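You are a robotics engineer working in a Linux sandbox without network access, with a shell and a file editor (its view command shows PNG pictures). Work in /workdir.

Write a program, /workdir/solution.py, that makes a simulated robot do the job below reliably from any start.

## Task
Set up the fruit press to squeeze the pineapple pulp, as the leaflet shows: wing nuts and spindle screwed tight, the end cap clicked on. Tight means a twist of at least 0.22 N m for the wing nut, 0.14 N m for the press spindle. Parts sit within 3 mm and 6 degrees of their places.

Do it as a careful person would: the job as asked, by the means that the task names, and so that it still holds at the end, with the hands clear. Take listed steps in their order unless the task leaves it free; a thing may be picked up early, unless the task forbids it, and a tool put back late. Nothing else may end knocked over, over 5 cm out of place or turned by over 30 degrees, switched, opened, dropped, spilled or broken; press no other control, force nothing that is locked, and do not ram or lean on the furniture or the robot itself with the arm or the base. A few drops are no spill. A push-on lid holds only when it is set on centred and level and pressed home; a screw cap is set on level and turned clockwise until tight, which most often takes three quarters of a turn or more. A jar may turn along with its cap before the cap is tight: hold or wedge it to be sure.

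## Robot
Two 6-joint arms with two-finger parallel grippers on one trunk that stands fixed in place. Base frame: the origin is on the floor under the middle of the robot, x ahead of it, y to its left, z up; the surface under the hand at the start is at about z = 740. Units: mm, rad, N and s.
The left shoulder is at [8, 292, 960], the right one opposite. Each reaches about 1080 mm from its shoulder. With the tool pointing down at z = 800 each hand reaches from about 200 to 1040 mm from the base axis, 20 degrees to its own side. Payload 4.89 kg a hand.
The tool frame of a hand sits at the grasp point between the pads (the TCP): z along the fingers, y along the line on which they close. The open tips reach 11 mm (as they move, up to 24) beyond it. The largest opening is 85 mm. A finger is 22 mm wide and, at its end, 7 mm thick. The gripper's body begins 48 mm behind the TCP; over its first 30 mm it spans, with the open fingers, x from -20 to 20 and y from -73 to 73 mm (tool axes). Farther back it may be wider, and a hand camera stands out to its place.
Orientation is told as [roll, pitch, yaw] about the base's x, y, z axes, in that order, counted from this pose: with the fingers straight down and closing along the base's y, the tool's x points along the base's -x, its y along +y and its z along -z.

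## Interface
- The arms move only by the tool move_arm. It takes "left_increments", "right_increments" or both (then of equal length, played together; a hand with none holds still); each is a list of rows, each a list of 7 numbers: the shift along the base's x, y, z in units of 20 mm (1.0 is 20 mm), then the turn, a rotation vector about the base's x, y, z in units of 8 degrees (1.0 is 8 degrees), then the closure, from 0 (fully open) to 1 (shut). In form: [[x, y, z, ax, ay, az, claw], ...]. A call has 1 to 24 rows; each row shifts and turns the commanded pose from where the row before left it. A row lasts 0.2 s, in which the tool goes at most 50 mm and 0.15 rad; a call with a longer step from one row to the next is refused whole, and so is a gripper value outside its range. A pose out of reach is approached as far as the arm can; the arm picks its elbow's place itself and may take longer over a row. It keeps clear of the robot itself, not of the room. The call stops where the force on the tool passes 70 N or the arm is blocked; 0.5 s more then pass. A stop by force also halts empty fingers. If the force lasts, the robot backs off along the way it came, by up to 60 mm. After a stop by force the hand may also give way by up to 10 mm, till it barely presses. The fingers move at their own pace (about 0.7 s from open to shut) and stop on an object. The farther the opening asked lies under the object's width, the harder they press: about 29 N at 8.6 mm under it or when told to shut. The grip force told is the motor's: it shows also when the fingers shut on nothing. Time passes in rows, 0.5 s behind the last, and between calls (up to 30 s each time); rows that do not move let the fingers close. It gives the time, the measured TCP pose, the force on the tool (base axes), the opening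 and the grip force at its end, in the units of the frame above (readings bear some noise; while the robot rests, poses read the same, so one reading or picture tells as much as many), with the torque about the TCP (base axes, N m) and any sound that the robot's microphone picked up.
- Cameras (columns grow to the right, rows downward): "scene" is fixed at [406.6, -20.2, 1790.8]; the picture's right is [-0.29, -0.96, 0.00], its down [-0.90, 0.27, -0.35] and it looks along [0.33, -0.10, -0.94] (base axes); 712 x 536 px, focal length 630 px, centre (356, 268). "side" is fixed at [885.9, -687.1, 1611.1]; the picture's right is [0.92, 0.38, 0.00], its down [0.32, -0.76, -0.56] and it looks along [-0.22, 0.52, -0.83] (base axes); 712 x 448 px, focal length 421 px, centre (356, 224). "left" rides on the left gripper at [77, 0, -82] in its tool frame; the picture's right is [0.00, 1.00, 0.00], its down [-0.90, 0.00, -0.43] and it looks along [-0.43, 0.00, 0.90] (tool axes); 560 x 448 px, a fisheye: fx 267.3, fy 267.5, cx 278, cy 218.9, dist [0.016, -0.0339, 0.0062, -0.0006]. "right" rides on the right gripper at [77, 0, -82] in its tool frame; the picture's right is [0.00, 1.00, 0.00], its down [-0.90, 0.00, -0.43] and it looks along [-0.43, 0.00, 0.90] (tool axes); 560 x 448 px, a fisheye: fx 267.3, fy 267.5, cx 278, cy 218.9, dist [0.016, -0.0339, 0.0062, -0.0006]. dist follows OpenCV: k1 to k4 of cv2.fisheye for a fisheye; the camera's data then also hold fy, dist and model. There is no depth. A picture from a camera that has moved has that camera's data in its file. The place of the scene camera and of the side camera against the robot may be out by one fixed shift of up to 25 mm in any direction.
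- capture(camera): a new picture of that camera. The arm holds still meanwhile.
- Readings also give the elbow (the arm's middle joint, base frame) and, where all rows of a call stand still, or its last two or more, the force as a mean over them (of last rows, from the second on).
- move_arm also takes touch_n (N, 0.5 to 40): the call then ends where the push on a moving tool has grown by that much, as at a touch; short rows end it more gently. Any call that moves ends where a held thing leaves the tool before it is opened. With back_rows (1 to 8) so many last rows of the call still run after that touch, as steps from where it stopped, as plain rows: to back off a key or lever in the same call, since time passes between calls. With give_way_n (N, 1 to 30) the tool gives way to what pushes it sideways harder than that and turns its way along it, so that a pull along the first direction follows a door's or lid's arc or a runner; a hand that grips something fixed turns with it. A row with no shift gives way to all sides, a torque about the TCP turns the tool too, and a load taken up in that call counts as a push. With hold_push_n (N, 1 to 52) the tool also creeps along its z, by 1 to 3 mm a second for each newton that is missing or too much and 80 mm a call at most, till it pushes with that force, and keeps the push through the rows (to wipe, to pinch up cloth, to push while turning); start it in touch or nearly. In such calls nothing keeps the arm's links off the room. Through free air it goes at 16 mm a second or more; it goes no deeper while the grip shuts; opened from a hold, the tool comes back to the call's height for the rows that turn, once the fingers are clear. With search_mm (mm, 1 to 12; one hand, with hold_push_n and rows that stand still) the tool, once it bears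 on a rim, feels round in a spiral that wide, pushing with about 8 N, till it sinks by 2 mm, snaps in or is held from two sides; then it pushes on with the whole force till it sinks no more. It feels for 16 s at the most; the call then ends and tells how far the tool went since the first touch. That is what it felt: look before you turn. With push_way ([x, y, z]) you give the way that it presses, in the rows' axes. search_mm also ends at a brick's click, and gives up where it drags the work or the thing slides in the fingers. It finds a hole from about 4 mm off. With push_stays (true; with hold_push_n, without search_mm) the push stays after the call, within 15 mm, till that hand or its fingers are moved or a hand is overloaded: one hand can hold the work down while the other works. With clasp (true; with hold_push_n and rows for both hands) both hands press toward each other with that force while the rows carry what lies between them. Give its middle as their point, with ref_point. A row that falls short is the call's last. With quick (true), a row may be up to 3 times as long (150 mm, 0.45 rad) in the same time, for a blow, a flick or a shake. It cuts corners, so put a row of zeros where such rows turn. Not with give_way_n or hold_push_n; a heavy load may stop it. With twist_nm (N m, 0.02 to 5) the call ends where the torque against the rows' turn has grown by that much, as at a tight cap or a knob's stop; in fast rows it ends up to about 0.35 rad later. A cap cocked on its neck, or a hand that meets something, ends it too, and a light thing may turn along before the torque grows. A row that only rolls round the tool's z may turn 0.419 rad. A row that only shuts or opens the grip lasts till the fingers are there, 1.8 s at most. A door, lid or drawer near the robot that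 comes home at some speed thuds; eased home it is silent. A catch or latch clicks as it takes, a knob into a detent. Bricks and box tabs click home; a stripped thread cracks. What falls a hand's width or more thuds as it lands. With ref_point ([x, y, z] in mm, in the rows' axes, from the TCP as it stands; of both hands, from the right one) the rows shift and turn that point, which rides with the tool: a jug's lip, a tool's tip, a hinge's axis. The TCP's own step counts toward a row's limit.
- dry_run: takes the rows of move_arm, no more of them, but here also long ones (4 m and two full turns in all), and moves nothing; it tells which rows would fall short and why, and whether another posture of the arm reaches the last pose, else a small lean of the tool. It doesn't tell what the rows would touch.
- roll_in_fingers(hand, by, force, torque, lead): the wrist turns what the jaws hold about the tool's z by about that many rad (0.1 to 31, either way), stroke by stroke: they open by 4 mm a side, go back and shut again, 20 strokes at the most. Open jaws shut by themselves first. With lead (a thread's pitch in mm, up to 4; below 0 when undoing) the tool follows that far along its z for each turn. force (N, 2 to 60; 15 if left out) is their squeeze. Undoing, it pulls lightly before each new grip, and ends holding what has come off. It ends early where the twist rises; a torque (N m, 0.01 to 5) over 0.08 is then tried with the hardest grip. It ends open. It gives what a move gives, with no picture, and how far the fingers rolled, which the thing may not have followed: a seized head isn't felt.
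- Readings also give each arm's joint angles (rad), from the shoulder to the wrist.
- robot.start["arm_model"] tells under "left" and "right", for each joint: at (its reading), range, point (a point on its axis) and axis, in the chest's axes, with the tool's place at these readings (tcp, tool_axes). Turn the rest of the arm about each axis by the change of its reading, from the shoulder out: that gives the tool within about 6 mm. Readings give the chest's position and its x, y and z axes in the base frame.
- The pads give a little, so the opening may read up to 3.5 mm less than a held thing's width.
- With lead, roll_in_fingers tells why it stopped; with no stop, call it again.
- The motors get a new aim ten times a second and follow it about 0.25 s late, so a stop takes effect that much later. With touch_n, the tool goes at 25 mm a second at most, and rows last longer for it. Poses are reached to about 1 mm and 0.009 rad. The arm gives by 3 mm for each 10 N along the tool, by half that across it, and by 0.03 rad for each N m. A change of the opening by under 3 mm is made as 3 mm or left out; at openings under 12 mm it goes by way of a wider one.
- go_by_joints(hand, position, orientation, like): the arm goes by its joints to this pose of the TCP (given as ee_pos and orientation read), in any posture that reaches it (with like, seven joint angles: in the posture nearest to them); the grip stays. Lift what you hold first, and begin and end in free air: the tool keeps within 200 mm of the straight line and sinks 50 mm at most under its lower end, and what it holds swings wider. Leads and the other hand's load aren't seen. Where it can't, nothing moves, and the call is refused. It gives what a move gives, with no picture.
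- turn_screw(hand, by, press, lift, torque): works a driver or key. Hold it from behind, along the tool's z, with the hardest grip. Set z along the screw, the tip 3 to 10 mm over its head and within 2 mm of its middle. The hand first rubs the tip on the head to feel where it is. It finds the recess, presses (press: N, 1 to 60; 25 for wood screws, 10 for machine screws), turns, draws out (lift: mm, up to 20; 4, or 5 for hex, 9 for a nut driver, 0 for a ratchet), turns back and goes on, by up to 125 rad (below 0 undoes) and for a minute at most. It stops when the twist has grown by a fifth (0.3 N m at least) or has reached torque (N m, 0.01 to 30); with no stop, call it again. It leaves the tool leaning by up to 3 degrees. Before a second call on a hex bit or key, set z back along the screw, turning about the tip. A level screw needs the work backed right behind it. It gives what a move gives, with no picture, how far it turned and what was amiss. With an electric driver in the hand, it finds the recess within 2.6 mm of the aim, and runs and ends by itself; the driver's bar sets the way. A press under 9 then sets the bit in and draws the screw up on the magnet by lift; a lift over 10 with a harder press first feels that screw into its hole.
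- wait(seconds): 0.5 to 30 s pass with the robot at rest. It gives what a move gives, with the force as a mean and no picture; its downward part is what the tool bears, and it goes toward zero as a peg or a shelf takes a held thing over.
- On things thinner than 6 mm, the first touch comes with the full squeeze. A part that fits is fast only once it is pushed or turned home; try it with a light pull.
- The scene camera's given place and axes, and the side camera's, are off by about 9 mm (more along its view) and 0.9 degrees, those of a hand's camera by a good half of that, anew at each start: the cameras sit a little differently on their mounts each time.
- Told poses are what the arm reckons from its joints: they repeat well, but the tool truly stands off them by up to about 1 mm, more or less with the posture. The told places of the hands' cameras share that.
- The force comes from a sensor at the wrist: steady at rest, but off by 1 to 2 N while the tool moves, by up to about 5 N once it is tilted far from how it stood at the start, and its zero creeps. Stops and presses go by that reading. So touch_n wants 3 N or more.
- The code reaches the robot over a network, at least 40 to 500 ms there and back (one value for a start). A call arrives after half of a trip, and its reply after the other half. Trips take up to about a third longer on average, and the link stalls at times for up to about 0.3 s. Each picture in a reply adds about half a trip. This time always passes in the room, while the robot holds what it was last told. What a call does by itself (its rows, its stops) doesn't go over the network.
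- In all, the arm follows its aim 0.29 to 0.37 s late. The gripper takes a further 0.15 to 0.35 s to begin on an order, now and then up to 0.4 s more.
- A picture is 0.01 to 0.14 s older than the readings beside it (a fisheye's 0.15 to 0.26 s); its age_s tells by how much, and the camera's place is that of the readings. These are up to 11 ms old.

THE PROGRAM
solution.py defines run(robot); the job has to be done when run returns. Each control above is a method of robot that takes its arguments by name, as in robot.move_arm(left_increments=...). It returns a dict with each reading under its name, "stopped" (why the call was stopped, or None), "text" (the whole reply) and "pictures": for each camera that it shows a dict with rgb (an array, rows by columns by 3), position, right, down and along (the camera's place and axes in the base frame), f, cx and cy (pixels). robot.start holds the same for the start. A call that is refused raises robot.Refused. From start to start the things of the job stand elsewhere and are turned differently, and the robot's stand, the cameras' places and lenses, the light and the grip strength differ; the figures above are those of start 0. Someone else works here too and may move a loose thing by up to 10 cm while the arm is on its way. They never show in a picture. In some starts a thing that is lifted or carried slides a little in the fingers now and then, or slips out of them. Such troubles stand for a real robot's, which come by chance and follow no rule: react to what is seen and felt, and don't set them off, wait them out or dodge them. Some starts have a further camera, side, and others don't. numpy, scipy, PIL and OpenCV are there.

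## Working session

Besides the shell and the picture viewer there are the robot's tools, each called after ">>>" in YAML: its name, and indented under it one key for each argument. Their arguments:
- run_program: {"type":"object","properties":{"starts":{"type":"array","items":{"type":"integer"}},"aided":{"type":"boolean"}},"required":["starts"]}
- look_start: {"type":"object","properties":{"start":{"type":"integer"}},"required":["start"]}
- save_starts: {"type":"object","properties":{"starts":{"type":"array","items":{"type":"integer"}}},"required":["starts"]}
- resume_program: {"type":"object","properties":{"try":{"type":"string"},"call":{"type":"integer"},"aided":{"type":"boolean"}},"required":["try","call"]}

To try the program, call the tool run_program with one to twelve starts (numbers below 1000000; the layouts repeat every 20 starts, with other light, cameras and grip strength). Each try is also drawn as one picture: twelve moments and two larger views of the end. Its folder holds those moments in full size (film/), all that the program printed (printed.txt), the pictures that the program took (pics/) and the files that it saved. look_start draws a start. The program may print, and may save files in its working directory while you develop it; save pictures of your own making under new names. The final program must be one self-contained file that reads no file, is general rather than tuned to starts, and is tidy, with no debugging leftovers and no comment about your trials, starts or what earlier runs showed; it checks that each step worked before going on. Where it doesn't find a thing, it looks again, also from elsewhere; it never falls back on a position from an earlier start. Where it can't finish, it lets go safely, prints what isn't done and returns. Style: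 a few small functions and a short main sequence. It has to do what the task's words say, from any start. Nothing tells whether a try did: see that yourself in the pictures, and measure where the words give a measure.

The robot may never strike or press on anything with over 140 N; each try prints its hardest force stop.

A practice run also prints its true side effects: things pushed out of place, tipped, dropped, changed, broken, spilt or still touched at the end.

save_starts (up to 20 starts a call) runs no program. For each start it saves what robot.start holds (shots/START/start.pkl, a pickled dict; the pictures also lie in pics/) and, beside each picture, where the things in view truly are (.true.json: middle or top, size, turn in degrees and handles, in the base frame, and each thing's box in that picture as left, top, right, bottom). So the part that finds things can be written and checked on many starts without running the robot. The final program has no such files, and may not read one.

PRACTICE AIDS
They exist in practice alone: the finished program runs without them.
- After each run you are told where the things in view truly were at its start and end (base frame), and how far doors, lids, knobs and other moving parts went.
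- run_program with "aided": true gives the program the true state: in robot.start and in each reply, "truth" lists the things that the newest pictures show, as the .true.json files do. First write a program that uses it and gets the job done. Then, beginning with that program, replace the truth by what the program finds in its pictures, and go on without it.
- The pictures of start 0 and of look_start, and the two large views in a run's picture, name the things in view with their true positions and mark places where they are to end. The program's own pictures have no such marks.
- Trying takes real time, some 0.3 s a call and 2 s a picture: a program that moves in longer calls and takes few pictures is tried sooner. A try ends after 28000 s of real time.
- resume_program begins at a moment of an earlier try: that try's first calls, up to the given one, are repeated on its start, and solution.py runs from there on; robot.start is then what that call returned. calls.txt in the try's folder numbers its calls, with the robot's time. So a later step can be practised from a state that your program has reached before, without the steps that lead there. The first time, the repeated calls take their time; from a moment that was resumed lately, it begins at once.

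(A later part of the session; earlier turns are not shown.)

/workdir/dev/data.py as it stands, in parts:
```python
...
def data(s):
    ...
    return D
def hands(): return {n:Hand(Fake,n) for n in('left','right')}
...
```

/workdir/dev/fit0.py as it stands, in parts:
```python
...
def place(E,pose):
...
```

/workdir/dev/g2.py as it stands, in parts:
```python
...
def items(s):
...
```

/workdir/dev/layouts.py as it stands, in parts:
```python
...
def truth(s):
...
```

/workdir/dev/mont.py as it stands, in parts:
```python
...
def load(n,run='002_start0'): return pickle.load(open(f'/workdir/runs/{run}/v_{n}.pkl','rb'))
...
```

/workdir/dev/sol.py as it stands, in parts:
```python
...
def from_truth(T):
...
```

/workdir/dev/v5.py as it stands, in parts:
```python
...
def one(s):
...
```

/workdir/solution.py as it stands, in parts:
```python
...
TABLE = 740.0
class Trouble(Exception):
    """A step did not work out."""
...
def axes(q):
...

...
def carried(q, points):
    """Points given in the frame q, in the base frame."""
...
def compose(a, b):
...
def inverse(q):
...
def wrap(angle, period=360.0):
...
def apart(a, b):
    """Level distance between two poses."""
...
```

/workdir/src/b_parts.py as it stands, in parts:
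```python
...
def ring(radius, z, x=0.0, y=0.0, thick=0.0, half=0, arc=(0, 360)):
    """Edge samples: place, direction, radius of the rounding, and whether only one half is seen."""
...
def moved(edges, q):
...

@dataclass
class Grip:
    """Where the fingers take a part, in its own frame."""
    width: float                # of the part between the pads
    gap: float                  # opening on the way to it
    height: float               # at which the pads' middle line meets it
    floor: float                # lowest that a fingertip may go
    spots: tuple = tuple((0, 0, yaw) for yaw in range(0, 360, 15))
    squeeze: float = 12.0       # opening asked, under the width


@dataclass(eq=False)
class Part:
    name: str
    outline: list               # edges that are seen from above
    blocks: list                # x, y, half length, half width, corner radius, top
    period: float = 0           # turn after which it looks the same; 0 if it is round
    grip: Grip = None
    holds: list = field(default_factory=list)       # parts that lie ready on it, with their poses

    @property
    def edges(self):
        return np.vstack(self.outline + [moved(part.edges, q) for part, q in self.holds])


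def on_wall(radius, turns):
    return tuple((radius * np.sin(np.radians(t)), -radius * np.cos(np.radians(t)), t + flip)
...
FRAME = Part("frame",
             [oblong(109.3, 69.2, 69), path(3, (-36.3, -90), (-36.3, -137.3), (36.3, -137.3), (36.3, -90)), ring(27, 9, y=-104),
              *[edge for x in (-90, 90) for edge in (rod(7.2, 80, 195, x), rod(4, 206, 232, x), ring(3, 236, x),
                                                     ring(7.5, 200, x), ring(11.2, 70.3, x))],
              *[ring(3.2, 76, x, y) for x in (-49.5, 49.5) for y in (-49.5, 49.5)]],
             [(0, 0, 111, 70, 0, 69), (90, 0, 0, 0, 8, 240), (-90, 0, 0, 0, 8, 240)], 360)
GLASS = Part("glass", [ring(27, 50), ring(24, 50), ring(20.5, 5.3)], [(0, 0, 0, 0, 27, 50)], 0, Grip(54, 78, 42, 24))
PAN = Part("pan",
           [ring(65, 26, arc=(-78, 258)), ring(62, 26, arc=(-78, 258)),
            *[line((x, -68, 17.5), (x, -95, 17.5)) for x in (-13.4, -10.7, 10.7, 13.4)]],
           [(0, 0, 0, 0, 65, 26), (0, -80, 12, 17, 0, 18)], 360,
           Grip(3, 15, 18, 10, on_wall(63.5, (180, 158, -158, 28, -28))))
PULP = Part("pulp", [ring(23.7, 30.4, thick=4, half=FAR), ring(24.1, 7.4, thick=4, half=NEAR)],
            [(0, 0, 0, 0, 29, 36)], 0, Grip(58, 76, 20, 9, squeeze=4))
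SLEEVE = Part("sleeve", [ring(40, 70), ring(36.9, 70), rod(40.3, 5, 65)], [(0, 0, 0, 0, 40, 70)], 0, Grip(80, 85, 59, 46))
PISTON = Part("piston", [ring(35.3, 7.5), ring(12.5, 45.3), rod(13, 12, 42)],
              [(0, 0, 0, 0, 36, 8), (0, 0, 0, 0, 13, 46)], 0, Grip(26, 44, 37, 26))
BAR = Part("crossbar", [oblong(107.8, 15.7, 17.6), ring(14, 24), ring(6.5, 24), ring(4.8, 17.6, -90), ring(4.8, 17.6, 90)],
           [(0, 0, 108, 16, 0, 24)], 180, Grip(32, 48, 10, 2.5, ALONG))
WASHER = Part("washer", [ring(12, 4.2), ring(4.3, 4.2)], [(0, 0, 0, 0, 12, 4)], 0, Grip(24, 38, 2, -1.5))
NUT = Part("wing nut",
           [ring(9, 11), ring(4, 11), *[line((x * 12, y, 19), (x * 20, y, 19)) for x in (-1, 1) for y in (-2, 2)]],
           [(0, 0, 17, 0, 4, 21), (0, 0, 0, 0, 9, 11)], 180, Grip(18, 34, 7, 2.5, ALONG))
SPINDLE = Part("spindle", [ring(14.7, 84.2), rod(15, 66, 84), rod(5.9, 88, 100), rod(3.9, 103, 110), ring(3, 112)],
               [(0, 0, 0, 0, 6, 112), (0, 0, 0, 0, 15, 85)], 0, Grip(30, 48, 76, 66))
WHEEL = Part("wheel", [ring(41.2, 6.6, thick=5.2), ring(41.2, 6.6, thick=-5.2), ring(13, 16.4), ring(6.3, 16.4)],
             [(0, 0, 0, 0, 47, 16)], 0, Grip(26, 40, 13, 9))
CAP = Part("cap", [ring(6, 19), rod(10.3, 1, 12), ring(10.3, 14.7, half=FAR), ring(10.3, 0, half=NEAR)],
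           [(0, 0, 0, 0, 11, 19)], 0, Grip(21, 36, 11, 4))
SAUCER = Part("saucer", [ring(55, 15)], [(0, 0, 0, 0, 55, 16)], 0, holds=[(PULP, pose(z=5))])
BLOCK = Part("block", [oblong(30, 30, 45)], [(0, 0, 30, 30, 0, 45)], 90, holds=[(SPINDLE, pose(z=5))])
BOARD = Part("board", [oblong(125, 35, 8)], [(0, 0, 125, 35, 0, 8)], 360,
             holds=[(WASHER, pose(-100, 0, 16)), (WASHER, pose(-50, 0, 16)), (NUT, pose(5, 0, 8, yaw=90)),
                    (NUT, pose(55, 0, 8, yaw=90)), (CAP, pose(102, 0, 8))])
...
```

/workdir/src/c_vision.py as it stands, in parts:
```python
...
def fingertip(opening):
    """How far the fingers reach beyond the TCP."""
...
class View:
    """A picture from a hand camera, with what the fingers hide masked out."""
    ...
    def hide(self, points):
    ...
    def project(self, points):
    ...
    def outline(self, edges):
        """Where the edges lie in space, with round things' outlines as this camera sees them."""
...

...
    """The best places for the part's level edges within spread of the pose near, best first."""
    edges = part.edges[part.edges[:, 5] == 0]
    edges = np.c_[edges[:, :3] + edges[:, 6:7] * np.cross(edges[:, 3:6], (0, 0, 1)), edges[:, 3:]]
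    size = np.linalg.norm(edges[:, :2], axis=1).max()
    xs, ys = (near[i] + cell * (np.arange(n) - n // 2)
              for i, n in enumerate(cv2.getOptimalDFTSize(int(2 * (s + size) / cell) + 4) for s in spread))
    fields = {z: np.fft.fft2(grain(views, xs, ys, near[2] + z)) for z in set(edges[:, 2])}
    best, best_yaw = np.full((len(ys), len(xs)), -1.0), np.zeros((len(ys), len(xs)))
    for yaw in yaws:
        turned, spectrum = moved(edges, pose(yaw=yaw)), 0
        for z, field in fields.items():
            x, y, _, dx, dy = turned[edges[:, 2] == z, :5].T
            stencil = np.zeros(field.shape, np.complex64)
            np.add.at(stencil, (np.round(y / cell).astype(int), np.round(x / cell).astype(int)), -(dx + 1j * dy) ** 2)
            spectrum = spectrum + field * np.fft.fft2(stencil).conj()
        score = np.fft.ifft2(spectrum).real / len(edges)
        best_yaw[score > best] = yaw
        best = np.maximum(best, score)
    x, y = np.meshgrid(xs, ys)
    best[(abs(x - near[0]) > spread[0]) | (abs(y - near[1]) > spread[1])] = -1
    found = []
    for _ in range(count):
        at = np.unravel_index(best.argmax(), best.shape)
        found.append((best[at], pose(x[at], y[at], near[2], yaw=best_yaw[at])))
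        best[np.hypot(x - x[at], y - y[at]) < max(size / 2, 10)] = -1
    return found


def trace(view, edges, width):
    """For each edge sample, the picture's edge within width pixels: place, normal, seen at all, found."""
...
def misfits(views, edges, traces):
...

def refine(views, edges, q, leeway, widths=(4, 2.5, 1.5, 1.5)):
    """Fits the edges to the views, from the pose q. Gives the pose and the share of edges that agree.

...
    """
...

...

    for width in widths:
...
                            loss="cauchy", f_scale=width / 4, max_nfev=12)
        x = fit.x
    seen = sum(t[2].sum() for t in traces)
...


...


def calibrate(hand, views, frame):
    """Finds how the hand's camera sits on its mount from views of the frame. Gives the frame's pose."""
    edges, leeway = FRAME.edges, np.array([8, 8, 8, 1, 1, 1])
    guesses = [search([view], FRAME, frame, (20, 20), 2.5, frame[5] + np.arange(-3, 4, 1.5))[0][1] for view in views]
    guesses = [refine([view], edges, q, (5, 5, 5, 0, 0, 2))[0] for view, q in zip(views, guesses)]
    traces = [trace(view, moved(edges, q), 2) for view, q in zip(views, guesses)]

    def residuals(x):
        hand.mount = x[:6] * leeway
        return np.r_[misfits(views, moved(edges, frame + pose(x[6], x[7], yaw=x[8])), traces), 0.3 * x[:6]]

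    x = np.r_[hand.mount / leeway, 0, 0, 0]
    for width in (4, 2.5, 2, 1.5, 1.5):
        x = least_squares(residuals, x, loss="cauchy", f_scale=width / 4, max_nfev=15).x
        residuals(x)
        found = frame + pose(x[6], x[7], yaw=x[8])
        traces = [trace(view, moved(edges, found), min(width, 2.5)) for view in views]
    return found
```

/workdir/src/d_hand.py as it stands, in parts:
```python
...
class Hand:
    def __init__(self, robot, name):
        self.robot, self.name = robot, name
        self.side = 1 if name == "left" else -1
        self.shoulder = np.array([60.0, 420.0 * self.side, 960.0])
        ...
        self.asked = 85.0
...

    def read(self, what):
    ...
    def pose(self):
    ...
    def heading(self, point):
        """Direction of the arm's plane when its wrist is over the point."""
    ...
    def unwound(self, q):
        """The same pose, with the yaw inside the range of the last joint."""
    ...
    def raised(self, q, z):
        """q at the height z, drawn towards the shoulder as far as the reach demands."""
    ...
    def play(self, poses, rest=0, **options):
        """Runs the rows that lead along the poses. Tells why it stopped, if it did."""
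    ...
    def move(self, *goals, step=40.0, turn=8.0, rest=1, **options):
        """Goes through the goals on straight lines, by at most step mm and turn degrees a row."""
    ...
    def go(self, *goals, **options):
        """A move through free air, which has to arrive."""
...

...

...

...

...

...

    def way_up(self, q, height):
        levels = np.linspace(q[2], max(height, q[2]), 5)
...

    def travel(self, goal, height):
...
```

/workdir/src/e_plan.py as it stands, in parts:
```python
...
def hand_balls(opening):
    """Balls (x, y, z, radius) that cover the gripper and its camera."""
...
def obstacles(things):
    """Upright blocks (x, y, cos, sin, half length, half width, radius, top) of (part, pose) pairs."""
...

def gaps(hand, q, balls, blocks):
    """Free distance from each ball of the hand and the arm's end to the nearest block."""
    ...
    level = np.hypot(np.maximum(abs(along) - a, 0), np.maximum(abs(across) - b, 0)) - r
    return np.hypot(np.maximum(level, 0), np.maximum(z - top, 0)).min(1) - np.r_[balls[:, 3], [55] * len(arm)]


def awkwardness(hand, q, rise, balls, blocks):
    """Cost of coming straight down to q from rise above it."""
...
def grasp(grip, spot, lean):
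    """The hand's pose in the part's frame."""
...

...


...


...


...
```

```bash
cd /workdir
python - <<'E'
s=open('src/c_vision.py').read()
a=s.index('def refine');b=s.index('def calibrate')
s=s[:a]+'''def refine(views, edges, q, leeway, widths=(4, 2.5, 1.5, 1.5)):
    """Fits the edges to the views, from the pose q. Gives the pose and the share of edges that agree.

    The leeway tells how far q may be off, along and about its own axes.
    """
    spans = np.diag(leeway)[np.flatnonzero(leeway)]
    x = np.zeros(len(spans))

    def placed(x):
        return moved(edges, compose(q, x @ spans))

    for width in widths:
        traces = [trace(view, placed(x), width) for view in views]
        fit = least_squares(lambda x: np.r_[misfits(views, placed(x), traces), 0.3 * x], x,
                            loss="cauchy", f_scale=width / 4, max_nfev=12)
        x = fit.x
    seen = sum(t[2].sum() for t in traces)
    return compose(q, x @ spans), (abs(fit.fun[:-len(x)]) < 0.8).sum() / max(seen, 0.3 * len(edges))


def locate(views, part, near, spread, turn=180, least=0.6, avoid=()):
    """The pose of an upright part within spread mm and turn degrees of near, or None."""
    size = np.linalg.norm(part.edges[:, :2], axis=1).max()
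    spread = np.broadcast_to(spread, 2)
    cell = float(np.clip(max(size / 80, spread.max() / 100), 1, 2))
    turn = min(turn, part.period / 2)
    yaws = near[5] + np.linspace(-turn, turn, 2 * int(np.radians(turn) * size / cell / 2 + 0.9) + 1)
    places = search(views, part, near, spread, cell, yaws, 1 if spread.max() < 20 else 4)
    fits = [(score, *refine(views, part.edges, q, (3, 3, 0, 0, 0, 3 * (part.period > 0)))) for score, q in places
            if all(apart(q, other) > 20 for other in avoid)]
    _, q, share = max(fits, key=lambda fit: fit[0] + fit[2], default=(0, None, 0))
    return q if share >= least else None


'''+s[b:]
s=s.replace("def search(views, part, near, spread, cell, yaws=None, count=3):","def search(views, part, near, spread, cell, yaws, count=1):")
s=s.replace('''    if yaws is None:
        yaws = np.arange(0, part.period or 1, np.degrees(2 * cell / size))
''','')
open('src/c_vision.py','w').write(s)

s=open('src/b_parts.py').read()
s=s.replace("[(0, 0, 0, 0, 15, 112)], 0, Grip(30","[(0, 0, 0, 0, 6, 112), (0, 0, 0, 0, 15, 85)], 0, Grip(30")
s+='''@dataclass
class Step:
    part: Part
    support: Part
    seat: np.ndarray            # the part's pose in the support's frame
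    lead: float                 # how far the part slides down before it sits
    play: float = 2.5           # how far it may end from its seat
    thread: float = 0.0         # the last stretch of the lead, which it is screwed down
    pitch: float = 0.0
    torque: float = 0.0


STEPS = [Step(GLASS, FRAME, pose(0, -104, 6), 4),
         Step(PAN, FRAME, pose(z=70), 8),
         Step(PULP, PAN, pose(z=3), 4),
         Step(SLEEVE, PAN, pose(z=3), 38),
         Step(PISTON, SLEEVE, pose(z=36), 34),
         Step(BAR, FRAME, pose(z=200), 36),
         *[Step(WASHER, FRAME, pose(x, 0, 218), 18) for x in (-90, 90)],
         *[Step(NUT, FRAME, pose(x, 0, 222), 14, thread=9, pitch=1.25, torque=0.36) for x in (-90, 90)],
         Step(SPINDLE, BAR, pose(z=-42), 66, thread=10, pitch=1.75, torque=0.25),
         Step(WHEEL, SPINDLE, pose(z=84.5), 28),
         Step(CAP, SPINDLE, pose(z=101), 11)]


'''
open('src/b_parts.py','w').write(s)

s=open('src/e_plan.py').read()
s+='''def stroke(step, lean):
    """How far one stroke turns a screwed part. A leaning hand keeps its reach only over a short one."""
    return 0 if not step.thread else 90 if lean else step.part.period or 300


def swung(q, centre, angle):
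    """The pose q, turned about the upright line through centre."""
    return np.r_[carried(pose(*centre[:3], yaw=angle), q[:3] - centre[:3]), q[3:5], q[5] + angle]


def grasp_options(hand, lean, step, start, seat, blocks):
    """Yields the cost, the hand's pose on the part, and the part's final yaw for each way to do the step."""
    part, balls = step.part, hand_balls(step.part.grip.gap)
    any_yaw = part.period == 0 or step.thread
    grasps = [grasp(part.grip, spot, lean) for spot in part.grip.spots]
    picks = sorted(((awkwardness(hand, hand.unwound(compose(start, g)), 45, balls, blocks), i)
                    for i, g in enumerate(grasps)))
    for cost, i in picks[:1 if any_yaw else None]:
        for yaw in seat[5] + np.arange(0, 360, 15 if any_yaw else part.period):
            q = hand.unwound(compose(np.r_[seat[:5], yaw], grasps[i]))
            costs = [awkwardness(hand, q, step.lead + 8, balls, blocks)]
            if step.thread:
                costs += [awkwardness(hand, swung(q, seat, -stroke(step, lean) * share), 12, balls, blocks)
                          for share in (0.5, 1)]
            yield cost + max(costs), grasps[i], yaw


def choose_grasp(hands, step, start, seat, blocks):
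    """The hand, its pose on the part, and the part's final yaw. The hand leans only to gain reach or room."""
    best = (np.inf,)
    for lean in (0, 8, -8, 15, -15, 22, -22, 28, -28):
        toll = 4 + abs(lean) / 4 if lean else 0
        for hand in hands:
            for cost, g, yaw in grasp_options(hand, lean, step, start, seat, blocks) if toll < best[0] else ():
                best = min(best, (cost + toll, hand, g, yaw), key=lambda option: option[0])
    if best[0] > 300:
        raise Trouble(f"no hand can bring the {step.part.name} to its place")
    return best[1:]


'''
open('src/e_plan.py','w').write(s)
E
cat > src/f_bench.py <<'E'
# ---------------------------------------------------------------- what lies where

@dataclass(eq=False)
class Thing:
    part: Part
    q: np.ndarray
    fitted: bool = False


class Bench:
    """The two hands, and the things as they were last seen."""

    def __init__(self, robot):
        self.robot = robot
        self.hands = [Hand(robot, "left"), Hand(robot, "right")]
        self.things = []

    def first(self, part, fitted):
        return next(thing for thing in self.things if thing.part is part and thing.fitted == fitted)

    def seat(self, step):
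        return compose(self.first(step.support, True).q, step.seat)

    def blocks(self, but=None):
        return obstacles([(thing.part, thing.q) for thing in self.things if thing is not but])

    def headroom(self, hand):
        """Height at which the hand and its load pass over everything."""
        top = max([TABLE + 240] + [thing.q[2] + block[5] for thing in self.things for block in thing.part.blocks
                                   if thing is not hand.load])
        return max(TABLE + 300, top + 12 + (28 if hand.load is None else max(28, -hand.hold[2])))

    def travel(self, hand, goal):
        """Takes the hand to the goal, with the other one out of the way."""
        for other in self.hands:
            if other is not hand:
                self.park(other)
        hand.travel(goal, self.headroom(hand))

    def park(self, hand):
        spot = pose(430, 480 * hand.side, TABLE + 340)
        if apart(hand.pose, spot) > 10:
            hand.travel(spot, self.headroom(hand))

    def look_from(self, hand, q):
        self.travel(hand, hand.raised(q, self.headroom(hand)))
        return hand.look()

    def look_around(self, hand, place, offset=25):
        """Views of a place from three sides."""
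        turns = hand.heading(place) + np.array([-120, 0, 120])
        return [self.look_from(hand, compose(pose(*place[:2], yaw=turn), pose(x=offset))) for turn in turns]

    def scan(self, hand, yaw=0):
        """Views of the hand's half of the table."""
        return [self.look_from(hand, pose(x, y * hand.side, yaw=yaw * hand.side))
                for x, y in ((540, 400), (790, 400), (790, 120), (540, 120))]

    def find_frame(self, hand):
        """Finds the frame and calibrates the hand's camera on it. Gives its pose and all views taken."""
        for yaw in (0, -70, 70):
            views = self.scan(hand, yaw)
            _, rough = search(views, FRAME, pose(700, 0, TABLE), (300, 330), 4, np.arange(0, 360, 3))[0]
            close = self.look_around(hand, rough)
            frame = calibrate(hand, close + [view for view in views if apart(view.q, rough) < 330], rough)
            if locate(close, FRAME, frame, 3, 1, least=0.5) is not None:
                return frame, views + close
        raise Trouble("the frame is not to be seen")

    def survey(self):
        (_, views), (frame, more) = (self.find_frame(hand) for hand in self.hands)
        self.things = [Thing(FRAME, frame, True)]
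        missing, views = [GLASS, PAN, SAUCER, SLEEVE, PISTON, BAR, BOARD, BLOCK, WHEEL], views + more
        for yaw in (-70, 70, None):
            for part in list(missing):
                q = locate(views, part, pose(690, -50, TABLE), (350, 620), least=0.55)
                if q is not None:
                    missing.remove(part)
                    self.things += [Thing(part, q)] + [Thing(held, compose(q, at)) for held, at in part.holds]
            if not missing or yaw is None:
                break
            views = [view for hand in self.hands for view in self.scan(hand, yaw)]
        if missing:
            raise Trouble("not to be seen: " + ", ".join(part.name for part in missing))

    def find_again(self, hand, thing):
        """Looks for a thing that is not where it was: near by at first, then all over the table."""
        others = [other.q for other in self.things if other is not thing and other.part.grip and not other.fitted]
        for wide in (False, True):
            views = [v for h in self.hands for v in self.scan(h, -70)] if wide else self.look_around(hand, thing.q)
            for z in dict.fromkeys([thing.q[2], TABLE]):
                near, spread = (pose(690, -50, z), (350, 620)) if wide else (pose(*thing.q[:2], z), 140)
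                q = locate(views, thing.part, near, spread, avoid=others)
                if q is not None:
                    thing.q = q
                    return
        raise Trouble(f"the {thing.part.name} is not to be seen")

    def remeasure(self, view, support):
        """Updates the frame, what is fitted to it, and the support. Tells whether the frame was seen."""
        frame = self.first(FRAME, True)
        q = locate([view], FRAME, frame.q, 8, 3, least=0.4)
        if q is None:
            q = locate([view], FRAME, frame.q, 130, 40, least=0.5)
        if q is None:
            return False
        shift = compose(q, inverse(frame.q))
        for thing in self.things:
            if thing.fitted:
                thing.q = compose(shift, thing.q)
        if support is not FRAME:
            thing = self.first(support, True)
            q, share = refine([view], support.edges, thing.q, (1, 1, 0, 0, 0, 0.5 * (support.period > 0)), (2, 1.5))
            if share > 0.5 and apart(q, thing.q) < 2:
                thing.q = q
        return True


E
cat > src/g_steps.py <<'E'
# ---------------------------------------------------------------- doing a step

def pick(bench, step, thing):
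    """Takes hold of the thing and lifts it. Gives the hand and the yaw that the thing is to end with."""
    grip = step.part.grip
    for _ in range(4):
        hand, on_part, yaw = choose_grasp(bench.hands, step, thing.q, bench.seat(step), bench.blocks(thing))
        hand.asked = grip.gap
        goal = hand.unwound(compose(thing.q, on_part))
        bench.travel(hand, hand.raised(goal, goal[2] + 58))
        q = locate([hand.look()], step.part, thing.q, 8, 6, least=0.45)
        if q is not None:
            break
        bench.find_again(hand, thing)
    else:
        raise Trouble(f"the {step.part.name} is not clear to see")
    thing.q, goal = q, hand.unwound(compose(q, on_part))
    hand.go(goal + pose(z=34))
    hand.move(goal, step=5, touch_n=6)
    if hand.pose[2] > goal[2] + 2:
        hand.back_off(40)
        raise Trouble(f"the fingers met something on the way to the {step.part.name}")
    if abs(hand.grip(max(0, grip.width - grip.squeeze)) - grip.width) > min(4, grip.width - 1.2):
        hand.grip(grip.gap)
        hand.back_off(58)
        raise Trouble(f"the fingers missed the {step.part.name}")
    hand.take(thing, np.r_[compose(inverse(hand.pose), q)[0], inverse(on_part)[1:]])
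    hand.move(goal + pose(z=12), goal + pose(z=40), step=12, rest=0)
    return hand, yaw


def measure_hold(hand, view):
    """Sees how the load sits in the fingers, and masks it out of the view."""
    part = hand.load.part
    pads = pose(z=8 - fingertip(part.grip.width))
    edges = moved(part.edges, compose(inverse(pads), hand.hold))
    leeway = (3, 1, 3, 5, 5, 3) if part is PAN else (2, 0, 2, 0, 4, 0)
    q, share = refine([view], edges, compose(view.q, pads), leeway, (8, 4, 2.5, 1.5, 1.5))
    if share > 0.45:
        hand.hold = compose(compose(inverse(view.q), q), compose(inverse(pads), hand.hold))
    at = compose(view.q, hand.hold)
    x, y, a, b, r, top = part.blocks[0]
    rim = ring(1, 0)[:, :3]
    foot = np.sign(rim) * (a, b, 0) + rim * r + (x, y, 0)
    view.hide(carried(at, np.vstack([foot, foot + (0, 0, top)])))
    view.hide(view.outline(moved(part.edges, at)))


def aim(bench, hand, step, yaw):
    """Brings the load over its seat, looking on the way. Gives the hand's pose that seats it."""
    def goal():
        seat = bench.seat(step)
        free = step.part.period == 0 or step.thread
        turn = yaw if free else seat[5] + step.part.period * round((yaw - seat[5]) / step.part.period)
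        return hand.unwound(compose(np.r_[seat[:5], turn], inverse(hand.hold)))

    low = goal()[2] + step.lead + 30
    for z in [bench.headroom(hand), low] if bench.headroom(hand) > low + 40 else [max(low, bench.headroom(hand))]:
        bench.travel(hand, hand.raised(goal(), z))
        hand.check_load()
        view = hand.look()
        measure_hold(hand, view)
        if not bench.remeasure(view, step.support):
            raise Trouble("the frame is not clear to see")
    return goal()


def lower(hand, goal, step):
    """Lets the load down till it sits, or till it meets its thread. Tells whether it got there."""
    hand.go(hand.raised(goal, goal[2] + step.lead + 16), goal + pose(z=step.lead + 9))
    hand.go(goal + pose(z=step.lead + 4))
    hand.move(goal - pose(z=3), step=3, touch_n=4)
    if hand.pose[2] > goal[2] + step.thread + 2.5:
        hand.play([], rest=3, hold_push_n=8, search_mm=3, push_way=[0, 0, -1])
    return hand.pose[2] < goal[2] + step.thread + 2.5


def twist(hand, axis):
    """Torque on the tool about the upright line through axis."""
    return hand.read("moment")[2] + np.cross(hand.pose[:3] - axis[:3], hand.read("ft_force"))[2] / 1000


def turn_about(hand, axis, angle, sink, **options):
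    q, lean = hand.pose, abs(hand.pose[3:5]).max() > 3
    rows = int(np.ceil(abs(angle) / (8 if lean else 20)))
    return hand.play([swung(q, axis, angle * i / rows) - pose(z=sink * i / rows) for i in range(rows + 1)], **options)


def screw(hand, step, goal):
    """Turns the held part down its thread, stroke by stroke, and tightens it."""
    grip = step.part.grip
    angle = stroke(step, abs(goal[3:5]).max() > 5)
    axis, first = compose(hand.pose, hand.hold), hand.pose
    turned = 0.0
    while turned < 360 * (step.thread / step.pitch + 3):
        start, idle = hand.pose, twist(hand, axis)
        push = dict(hold_push_n=4, push_way=[0, 0, -1]) if turned == 0 else {}
        stopped = turn_about(hand, axis, -angle, step.pitch * angle / 360, twist_nm=0.4 * step.torque, **push)
        while stopped and hand.pose[5] > start[5] - angle - 8:
            if twist(hand, axis) - idle > step.torque:
                return
            turn_about(hand, axis, -3, 0, rest=2)
        end = hand.pose
        turned += start[5] - end[5]
        drift = compose(start, hand.hold)[:2] / 2 + compose(end, hand.hold)[:2] / 2 - axis[:2]
        axis[:2] += drift
        hand.grip(58 if step.part is NUT else grip.gap)
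        back = swung(end, compose(end, hand.hold), angle)
        back[:2] += axis[:2] - compose(back, hand.hold)[:2]
        back[2] = max(goal[2], end[2])
        turn_about(hand, axis, angle, 0)
        hand.move(back, rest=0)
        across = step.part is NUT and round(turned / 90) % 2
        hand.grip((42 if across else grip.width) - grip.squeeze)
    raise Trouble(f"the {step.part.name} does not get tight")


def press(hand, goal):
    """Presses the cap on till it clicks."""
    for force in (15, 30, 48):
        hand.play([], rest=10, hold_push_n=force, push_way=[0, 0, -1])
        if "click" in hand.reply["text"]:
            return
    raise Trouble("the cap did not click")


def confirm(bench, hand, step, thing):
    """Looks whether the thing sits where it belongs."""
    view = hand.look()
    bench.remeasure(view, step.support)
    seat = bench.seat(step)
    q = locate([view], step.part, np.r_[seat[:3], 0, 0, thing.q[5]], 8, 8, least=0.4)
    if q is None:
        raise Trouble(f"the {step.part.name} is not seen in its place")
    thing.q = q
    askew = abs(wrap(q[5] - seat[5], step.part.period)) if step.part in (PAN, BAR) else 0
    if apart(q, seat) > step.play or askew > 4:
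        raise Trouble(f"the {step.part.name} is {apart(q, seat):.1f} mm and {askew:.0f} degrees off its place")
    thing.fitted = True


def do_step(bench, step):
    thing = bench.first(step.part, False)
    hand, yaw = pick(bench, step, thing)
    for _ in range(3):
        goal = aim(bench, hand, step, yaw)
        if lower(hand, goal, step):
            break
        hand.back_off(step.lead + 10)
    else:
        raise Trouble(f"the {step.part.name} does not go into its place")
    if step.thread:
        screw(hand, step, goal)
    if step.part is CAP:
        press(hand, goal)
    hand.release(min(85, (42 if step.part is NUT else step.part.grip.width) + 10))
    hand.back_off(55)
    confirm(bench, hand, step, thing)


def run(robot):
    bench, todo = Bench(robot), list(STEPS)
    try:
        bench.survey()
        while todo:
            do_step(bench, todo[0])
            print(f"The {todo.pop(0).part.name} is in place.")
        for hand in bench.hands:
            bench.park(hand)
    except (Trouble, robot.Refused) as why:
        print(f"Stopped: {why}. Not done: {', '.join(step.part.name for step in todo)}.")
E
python - <<'E'
s=open('/workdir/src/d_hand.py').read()
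s=s.replace("        self.mount = np.zeros(6)\n","        self.mount = pose()             # how the camera sits off its told place\n        self.load = self.hold = None    # the thing in the fingers, and its pose in the hand's frame\n")
s=s[:s.index('    def way_up')]+'''    def look(self):
        picture = self.robot.capture(camera=self.name)["pictures"][self.name]
        return View(picture, self, self.pose, self.read("opening"))

    def take(self, thing, hold):
        self.load, self.hold = thing, hold

    def check_load(self):
        if abs(self.read("opening") - self.load.part.grip.width) > min(3.5, self.load.part.grip.width - 1.2):
            name, self.load = self.load.part.name, None
            raise Trouble(f"the {name} has slipped out of the fingers")

    def release(self, opening):
        self.load.q, self.load = compose(self.pose, self.hold), None
        self.grip(opening)

    def back_off(self, rise):
        self.move(self.raised(self.pose, self.pose[2] + rise / 2), self.raised(self.pose, self.pose[2] + rise), step=15, rest=2)

    def way_up(self, q, height):
        levels = np.linspace(q[2], max(height, q[2]), 5)
        return [q] + [self.raised(q, z) for z in levels[1:] if z > q[2] + 1]

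    def travel(self, goal, height):
        """To the goal, by way of the height unless it lies nearly straight above or below."""
        way = self.way_up(self.pose, height)[1:] + self.way_up(goal, height)[::-1]
        near = apart(self.pose, goal) < 15 and abs(self.pose[3:] - goal[3:]).max() < 10
        self.go(*([goal] if near else way), rest=2)


'''
open('/workdir/src/d_hand.py','w').write(s)
E
cat > build.sh <<'E'
#!/bin/sh
cd /workdir; cat src/[a-z]_*.py "$@" > solution.py
E
sed -i 's/\[a-e\]_/[a-z]_/' dev/sol.py
cat > dev/x_log.py <<'E'


# ================= development logging
import pickle,traceback,builtins,os
_LOG=open('log.txt','w');_ST=dict(n=0,truth=[],t=0,pic=0,bench=None)
def log(*a): builtins.print(*a,file=_LOG,flush=True)
def _f(q,n=1): return '['+' '.join(f'{v:.{n}f}' for v in np.atleast_1d(q))+']'
_TN={'frame':'press frame','glass':'juice glass','pan':'juice pan','sleeve':'perforated sleeve','pulp':'pineapple pulp bundle','piston':'wooden piston','crossbar':'crossbar','washer':'thick washer','wheel':'hand wheel','wing nut':'wing nut','spindle':'press spindle','cap':'end cap','board':'parts board','saucer':'small saucer','block':'spindle block'}
def _true(part,q):
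    T=[t for t in _ST['truth'] if t['name']==_TN[part.name]]
    if not T: return ''
    t=min(T,key=lambda t:apart(np.array(t['centre']),q));p=pose(*t['centre'][:2],t['foot_top_z'][0],yaw=t['yaw'])
    p=compose(p,pose(y=33 if part is FRAME else 16 if part is PAN else 0))
    return f" TRUE{_f(p[[0,1,2,5]])} top{t['foot_top_z'][1]} tilt{t['tilt']}"
class _Robot:
    def __init__(s,r): s.r=r;s.start=r.start;s.Refused=r.Refused
    def capture(s,**k):
        r=s.r.capture(**k);_ST['n']+=1;_ST['truth']=r.get('truth',[]);_ST['pic']=_ST['n'];log(f"#{_ST['n']} capture {k['camera']}");return r
    def move_arm(s,**k):
        r=s.r.move_arm(**k);_ST['n']+=1;n='left' if 'left_increments' in k else 'right';rows=np.array(k[n+'_increments']);_ST['t']=r['t']
        extra=[l.replace('the commanded pose now lies on the row\'s line, as far along as the tool got','') for l in r['text'].split('\n') if not l.startswith(('left','right','chest','t:'))]
        log(f"#{_ST['n']} t{r['t']} {n[0].upper()} {len(rows)}r d{_f(rows[:,:3].sum(0)*20)} a{_f(rows[:,3:6].sum(0)*8)}",*[f'{a}={b if np.ndim(b) else round(b,2)}' for a,b in k.items() if 'incr' not in a and a!='push_way'],f"-> {_f(r[n+'_ee_pos'])}{_f(np.degrees(r[n+'_orientation']))} F{_f(r[n+'_ft_force'])} M{_f(r[n+'_moment'],2)} w{r[n+'_opening']} g{r[n+'_finger_force']}",*extra)
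        return r
def _draw(v,E,name,label):
    uv=v.project(v.outline(E));c=np.clip(np.round((uv.min(0)+uv.max(0))/2),50,500);half=float(np.clip(np.ptp(uv,axis=0).max()/2+14,45,230));z=200/half
    rgb=v.picture['rgb'][...,::-1].copy();rgb[v.free==0]=rgb[v.free==0]//4*3+np.uint8([50,0,0])
    M=np.array([[z,0,200-z*c[0]],[0,z,200-z*c[1]]]);im=cv2.warpAffine(rgb,M,(400,400),flags=cv2.INTER_CUBIC)
    for p in np.clip(uv@M[:,:2].T+M[:,2],-999,999): cv2.circle(im,tuple(int(x) for x in np.round(p*8)),7,(255,0,255),-1,cv2.LINE_AA,3)
    cv2.putText(im,label,(2,14),0,.5,(255,255,0),1,cv2.LINE_AA);cv2.imwrite(name,im)
_refine=refine
def refine(views,edges,q,leeway,*a):
    r=_refine(views,edges,q,leeway,*a);_ST['share']=r[1];_ST.setdefault('shares',[]).append(round(r[1],2));_ST['last']=r;return r
_locate=locate
def locate(views,part,near,spread,*a,**k):
    _ST['shares']=[];q=_locate(views,part,near,spread,*a,**k)
    log(f"   locate {part.name} in {len(views)} spread {spread} shares {_f(_ST['shares'],2)}",'NONE' if q is None else f'{_f(q[[0,1,2,5]])} moved{_f(np.r_[q[:2]-near[:2],wrap(q[5]-near[5])]) if np.max(spread)<200 else ""}',_true(part,near if q is None else q) if len(views)<4 else '')
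    if len(views)==1: _draw(views[0],moved(part.edges,near if q is None else q),f"o_{_ST['pic']:03d}_{part.name[:4]}.jpg",f"{_ST['pic']} {part.name} {_ST['shares']}")
    return q
_mh=measure_hold
def measure_hold(hand,view,*a):
    h=hand.hold.copy();free=view.free.copy();part=hand.load.part
    pickle.dump(dict(part=part.name,hold=h,q=view.q,w=float(hand.read('opening')),arm=hand.name,mount=hand.mount,pic={k:v for k,v in view.picture.items() if k!='rgb'},png=cv2.imencode('.png',view.picture['rgb'])[1],truth=_ST['truth'],things=[(t.part.name,t.q,t.fitted) for t in _ST['bench'].things]),open(f"h_{_ST['pic']:03d}.pkl",'wb'))
    try: return _mh(hand,view,*a)
    finally:
        at=compose(view.q,hand.hold);log(f"   hold {part.name} share {_ST['share']:.2f} {_f(hand.hold)} change {_f(np.r_[hand.hold[:3]-h[:3],wrap(hand.hold[3:]-h[3:])])} at{_f(at)}",_true(part,at))
        free,view.free=view.free,free;_draw(view,moved(part.edges,at),f"o_{_ST['pic']:03d}_held.jpg",f"{_ST['pic']} held {_ST['share']:.2f}");view.free=free
_cg=choose_grasp
def choose_grasp(*a):
    r=_cg(*a);log(f"== {a[1].part.name}: {r[0].name} grasp{_f(r[1])} yaw {r[2]:.0f}");return r
_lower=lower
def lower(hand,goal,step):
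    log(f"   lower {step.part.name} goal{_f(goal)} seat{_f(_ST['bench'].seat(step))}");r=_lower(hand,goal,step);log(f"   lowered {step.part.name} {r} off{_f(hand.pose-goal)}");return r
_cal=calibrate
def calibrate(hand,*a):
    r=_cal(hand,*a);log(f'   mount {hand.name} {_f(hand.mount,2)} frame{_f(r)}');return r
_binit=Bench.__init__
def _init(s,r): _binit(s,r);_ST['bench']=s
Bench.__init__=_init
def print(*a):
    log('PRINT',*a)
    if 'is in place' not in a[0]: builtins.print(f"t{_ST['t']} #{_ST['n']}",*a)
_run=run
def run(robot):
    try: _run(_Robot(robot))
    except Exception: log(traceback.format_exc());builtins.print(traceback.format_exc()[-600:])
E
./build.sh dev/x_log.py; python -c "import solution"; cd dev; cat > t1.py <<'E'
from data import *
from layouts import truth
import time
H=list(hands().values())
for s in(0,9,16):
    T=[Thing(p,q,p is FRAME) for p,q in from_truth(truth(s))];b=Bench(Fake);b.things=T;t0=time.time();o=''
    for st in STEPS:
        t=b.first(st.part,False);h,g,y=choose_grasp(b.hands,st,t.q,b.seat(st),b.blocks(t));t.q=np.r_[b.seat(st)[:5],y];t.fitted=True;o+=f' {st.part.name[:3]}:{h.name[0]}{g[4]:.0f}'
    print(s,o,time.time()-t0)
E
python t1.py
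```

```text
0  gla:r-0 pan:l-0 pul:l-0 sle:l-0 pis:r-28 cro:r-0 was:l-0 was:r-0 win:r-28 win:r-28 spi:r-0 whe:r-0 cap:r-22 7.5755088329315186
9  gla:l-0 pan:l-0 pul:r-0 sle:l-15 pis:l-28 cro:r-0 was:r-28 was:r-0 win:r-28 win:r-28 spi:r-22 whe:r-8 cap:r-22 6.697224378585815
16  gla:r-0 pan:l-0 pul:l-0 sle:l-0 pis:l-28 cro:r-22 was:l-0 was:l-28 win:l-28 win:r-28 spi:r-22 whe:r-15 cap:r-22 7.294228553771973
```

```bash
cd /workdir && python - <<'E'
s=open('src/e_plan.py').read()
s=s.replace('''def gaps(hand''','''def beside(blocks, q):
    """The blocks that stand beside a part at q, and neither under it nor on its axis."""
    return blocks[(blocks[:, 7] > q[2] + 3) & (np.hypot(*(blocks[:, :2] - q[:2]).T) > 6)]


def gaps(hand''')
s=s.replace("    any_yaw = part.period == 0 or step.thread\n","    any_yaw = part.period == 0 or step.thread\n    at_start, at_seat = beside(blocks, start), beside(blocks, seat)\n")
s=s.replace("45, balls, blocks), i)","45, balls, at_start), i)").replace("step.lead + 8, balls, blocks)","step.lead + 8, balls, at_seat)").replace("12, balls, blocks)","12, balls, at_seat)")
s=s.replace(".min(1) - np.r_[balls",".min(1, initial=999) - np.r_[balls")
open('src/e_plan.py','w').write(s)
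s=open('src/b_parts.py').read()
s=s.replace("[(0, 0, 108, 16, 0, 24)], 180","[(0, 0, 108, 16, 0, 18), (0, 0, 0, 0, 14, 24)], 180")
open('src/b_parts.py','w').write(s)
E
./build.sh dev/x_log.py; cd dev; sed -i 's/for s in(0,9,16)/for s in(0,5,9,14,16,18,19)/' t1.py; python t1.py; cd ..
```

```text
0  gla:r-0 pan:l-0 pul:l-0 sle:l-0 pis:l-0 cro:r-0 was:l-0 was:r-0 win:r-0 win:r-0 spi:r-0 whe:r-0 cap:r-0 1.3844974040985107
5  gla:r-0 pan:l-0 pul:r-0 sle:l-0 pis:r-0 cro:r-0 was:l-0 was:r-0 win:r-0 win:r-0 spi:r-0 whe:r-0 cap:r-0 1.2662334442138672
9  gla:l-0 pan:l-0 pul:r-0 sle:l-15 pis:l-15 cro:r-0 was:l-15 was:r-0 win:r-22 win:r-0 spi:r-8 whe:r-8 cap:r-8 2.9649393558502197
14  gla:l-0 pan:l-0 pul:l-0 sle:l-0 pis:l-0 cro:l-22 was:l-0 was:r-8 win:l-0 win:r-8 spi:r-15 whe:r-15 cap:r-15 3.2638814449310303
16  gla:r-0 pan:l-0 pul:l-0 sle:l-0 pis:l-0 cro:r-22 was:l-0 was:r-8 win:l-0 win:r-8 spi:r-22 whe:r-15 cap:r-15 3.3609864711761475
18  gla:r-0 pan:l-0 pul:l-0 sle:l-15 pis:l-0 cro:r-0 was:r-0 was:r-0 win:r-0 win:r-0 spi:r-0 whe:r-0 cap:r-0 1.642287015914917
19  gla:r-0 pan:l-0 pul:r-0 sle:l-8 pis:l-8 cro:r-8 was:l-0 was:r-0 win:l-0 win:r-0 spi:r-8 whe:r-8 cap:r-8 2.149488925933838
```

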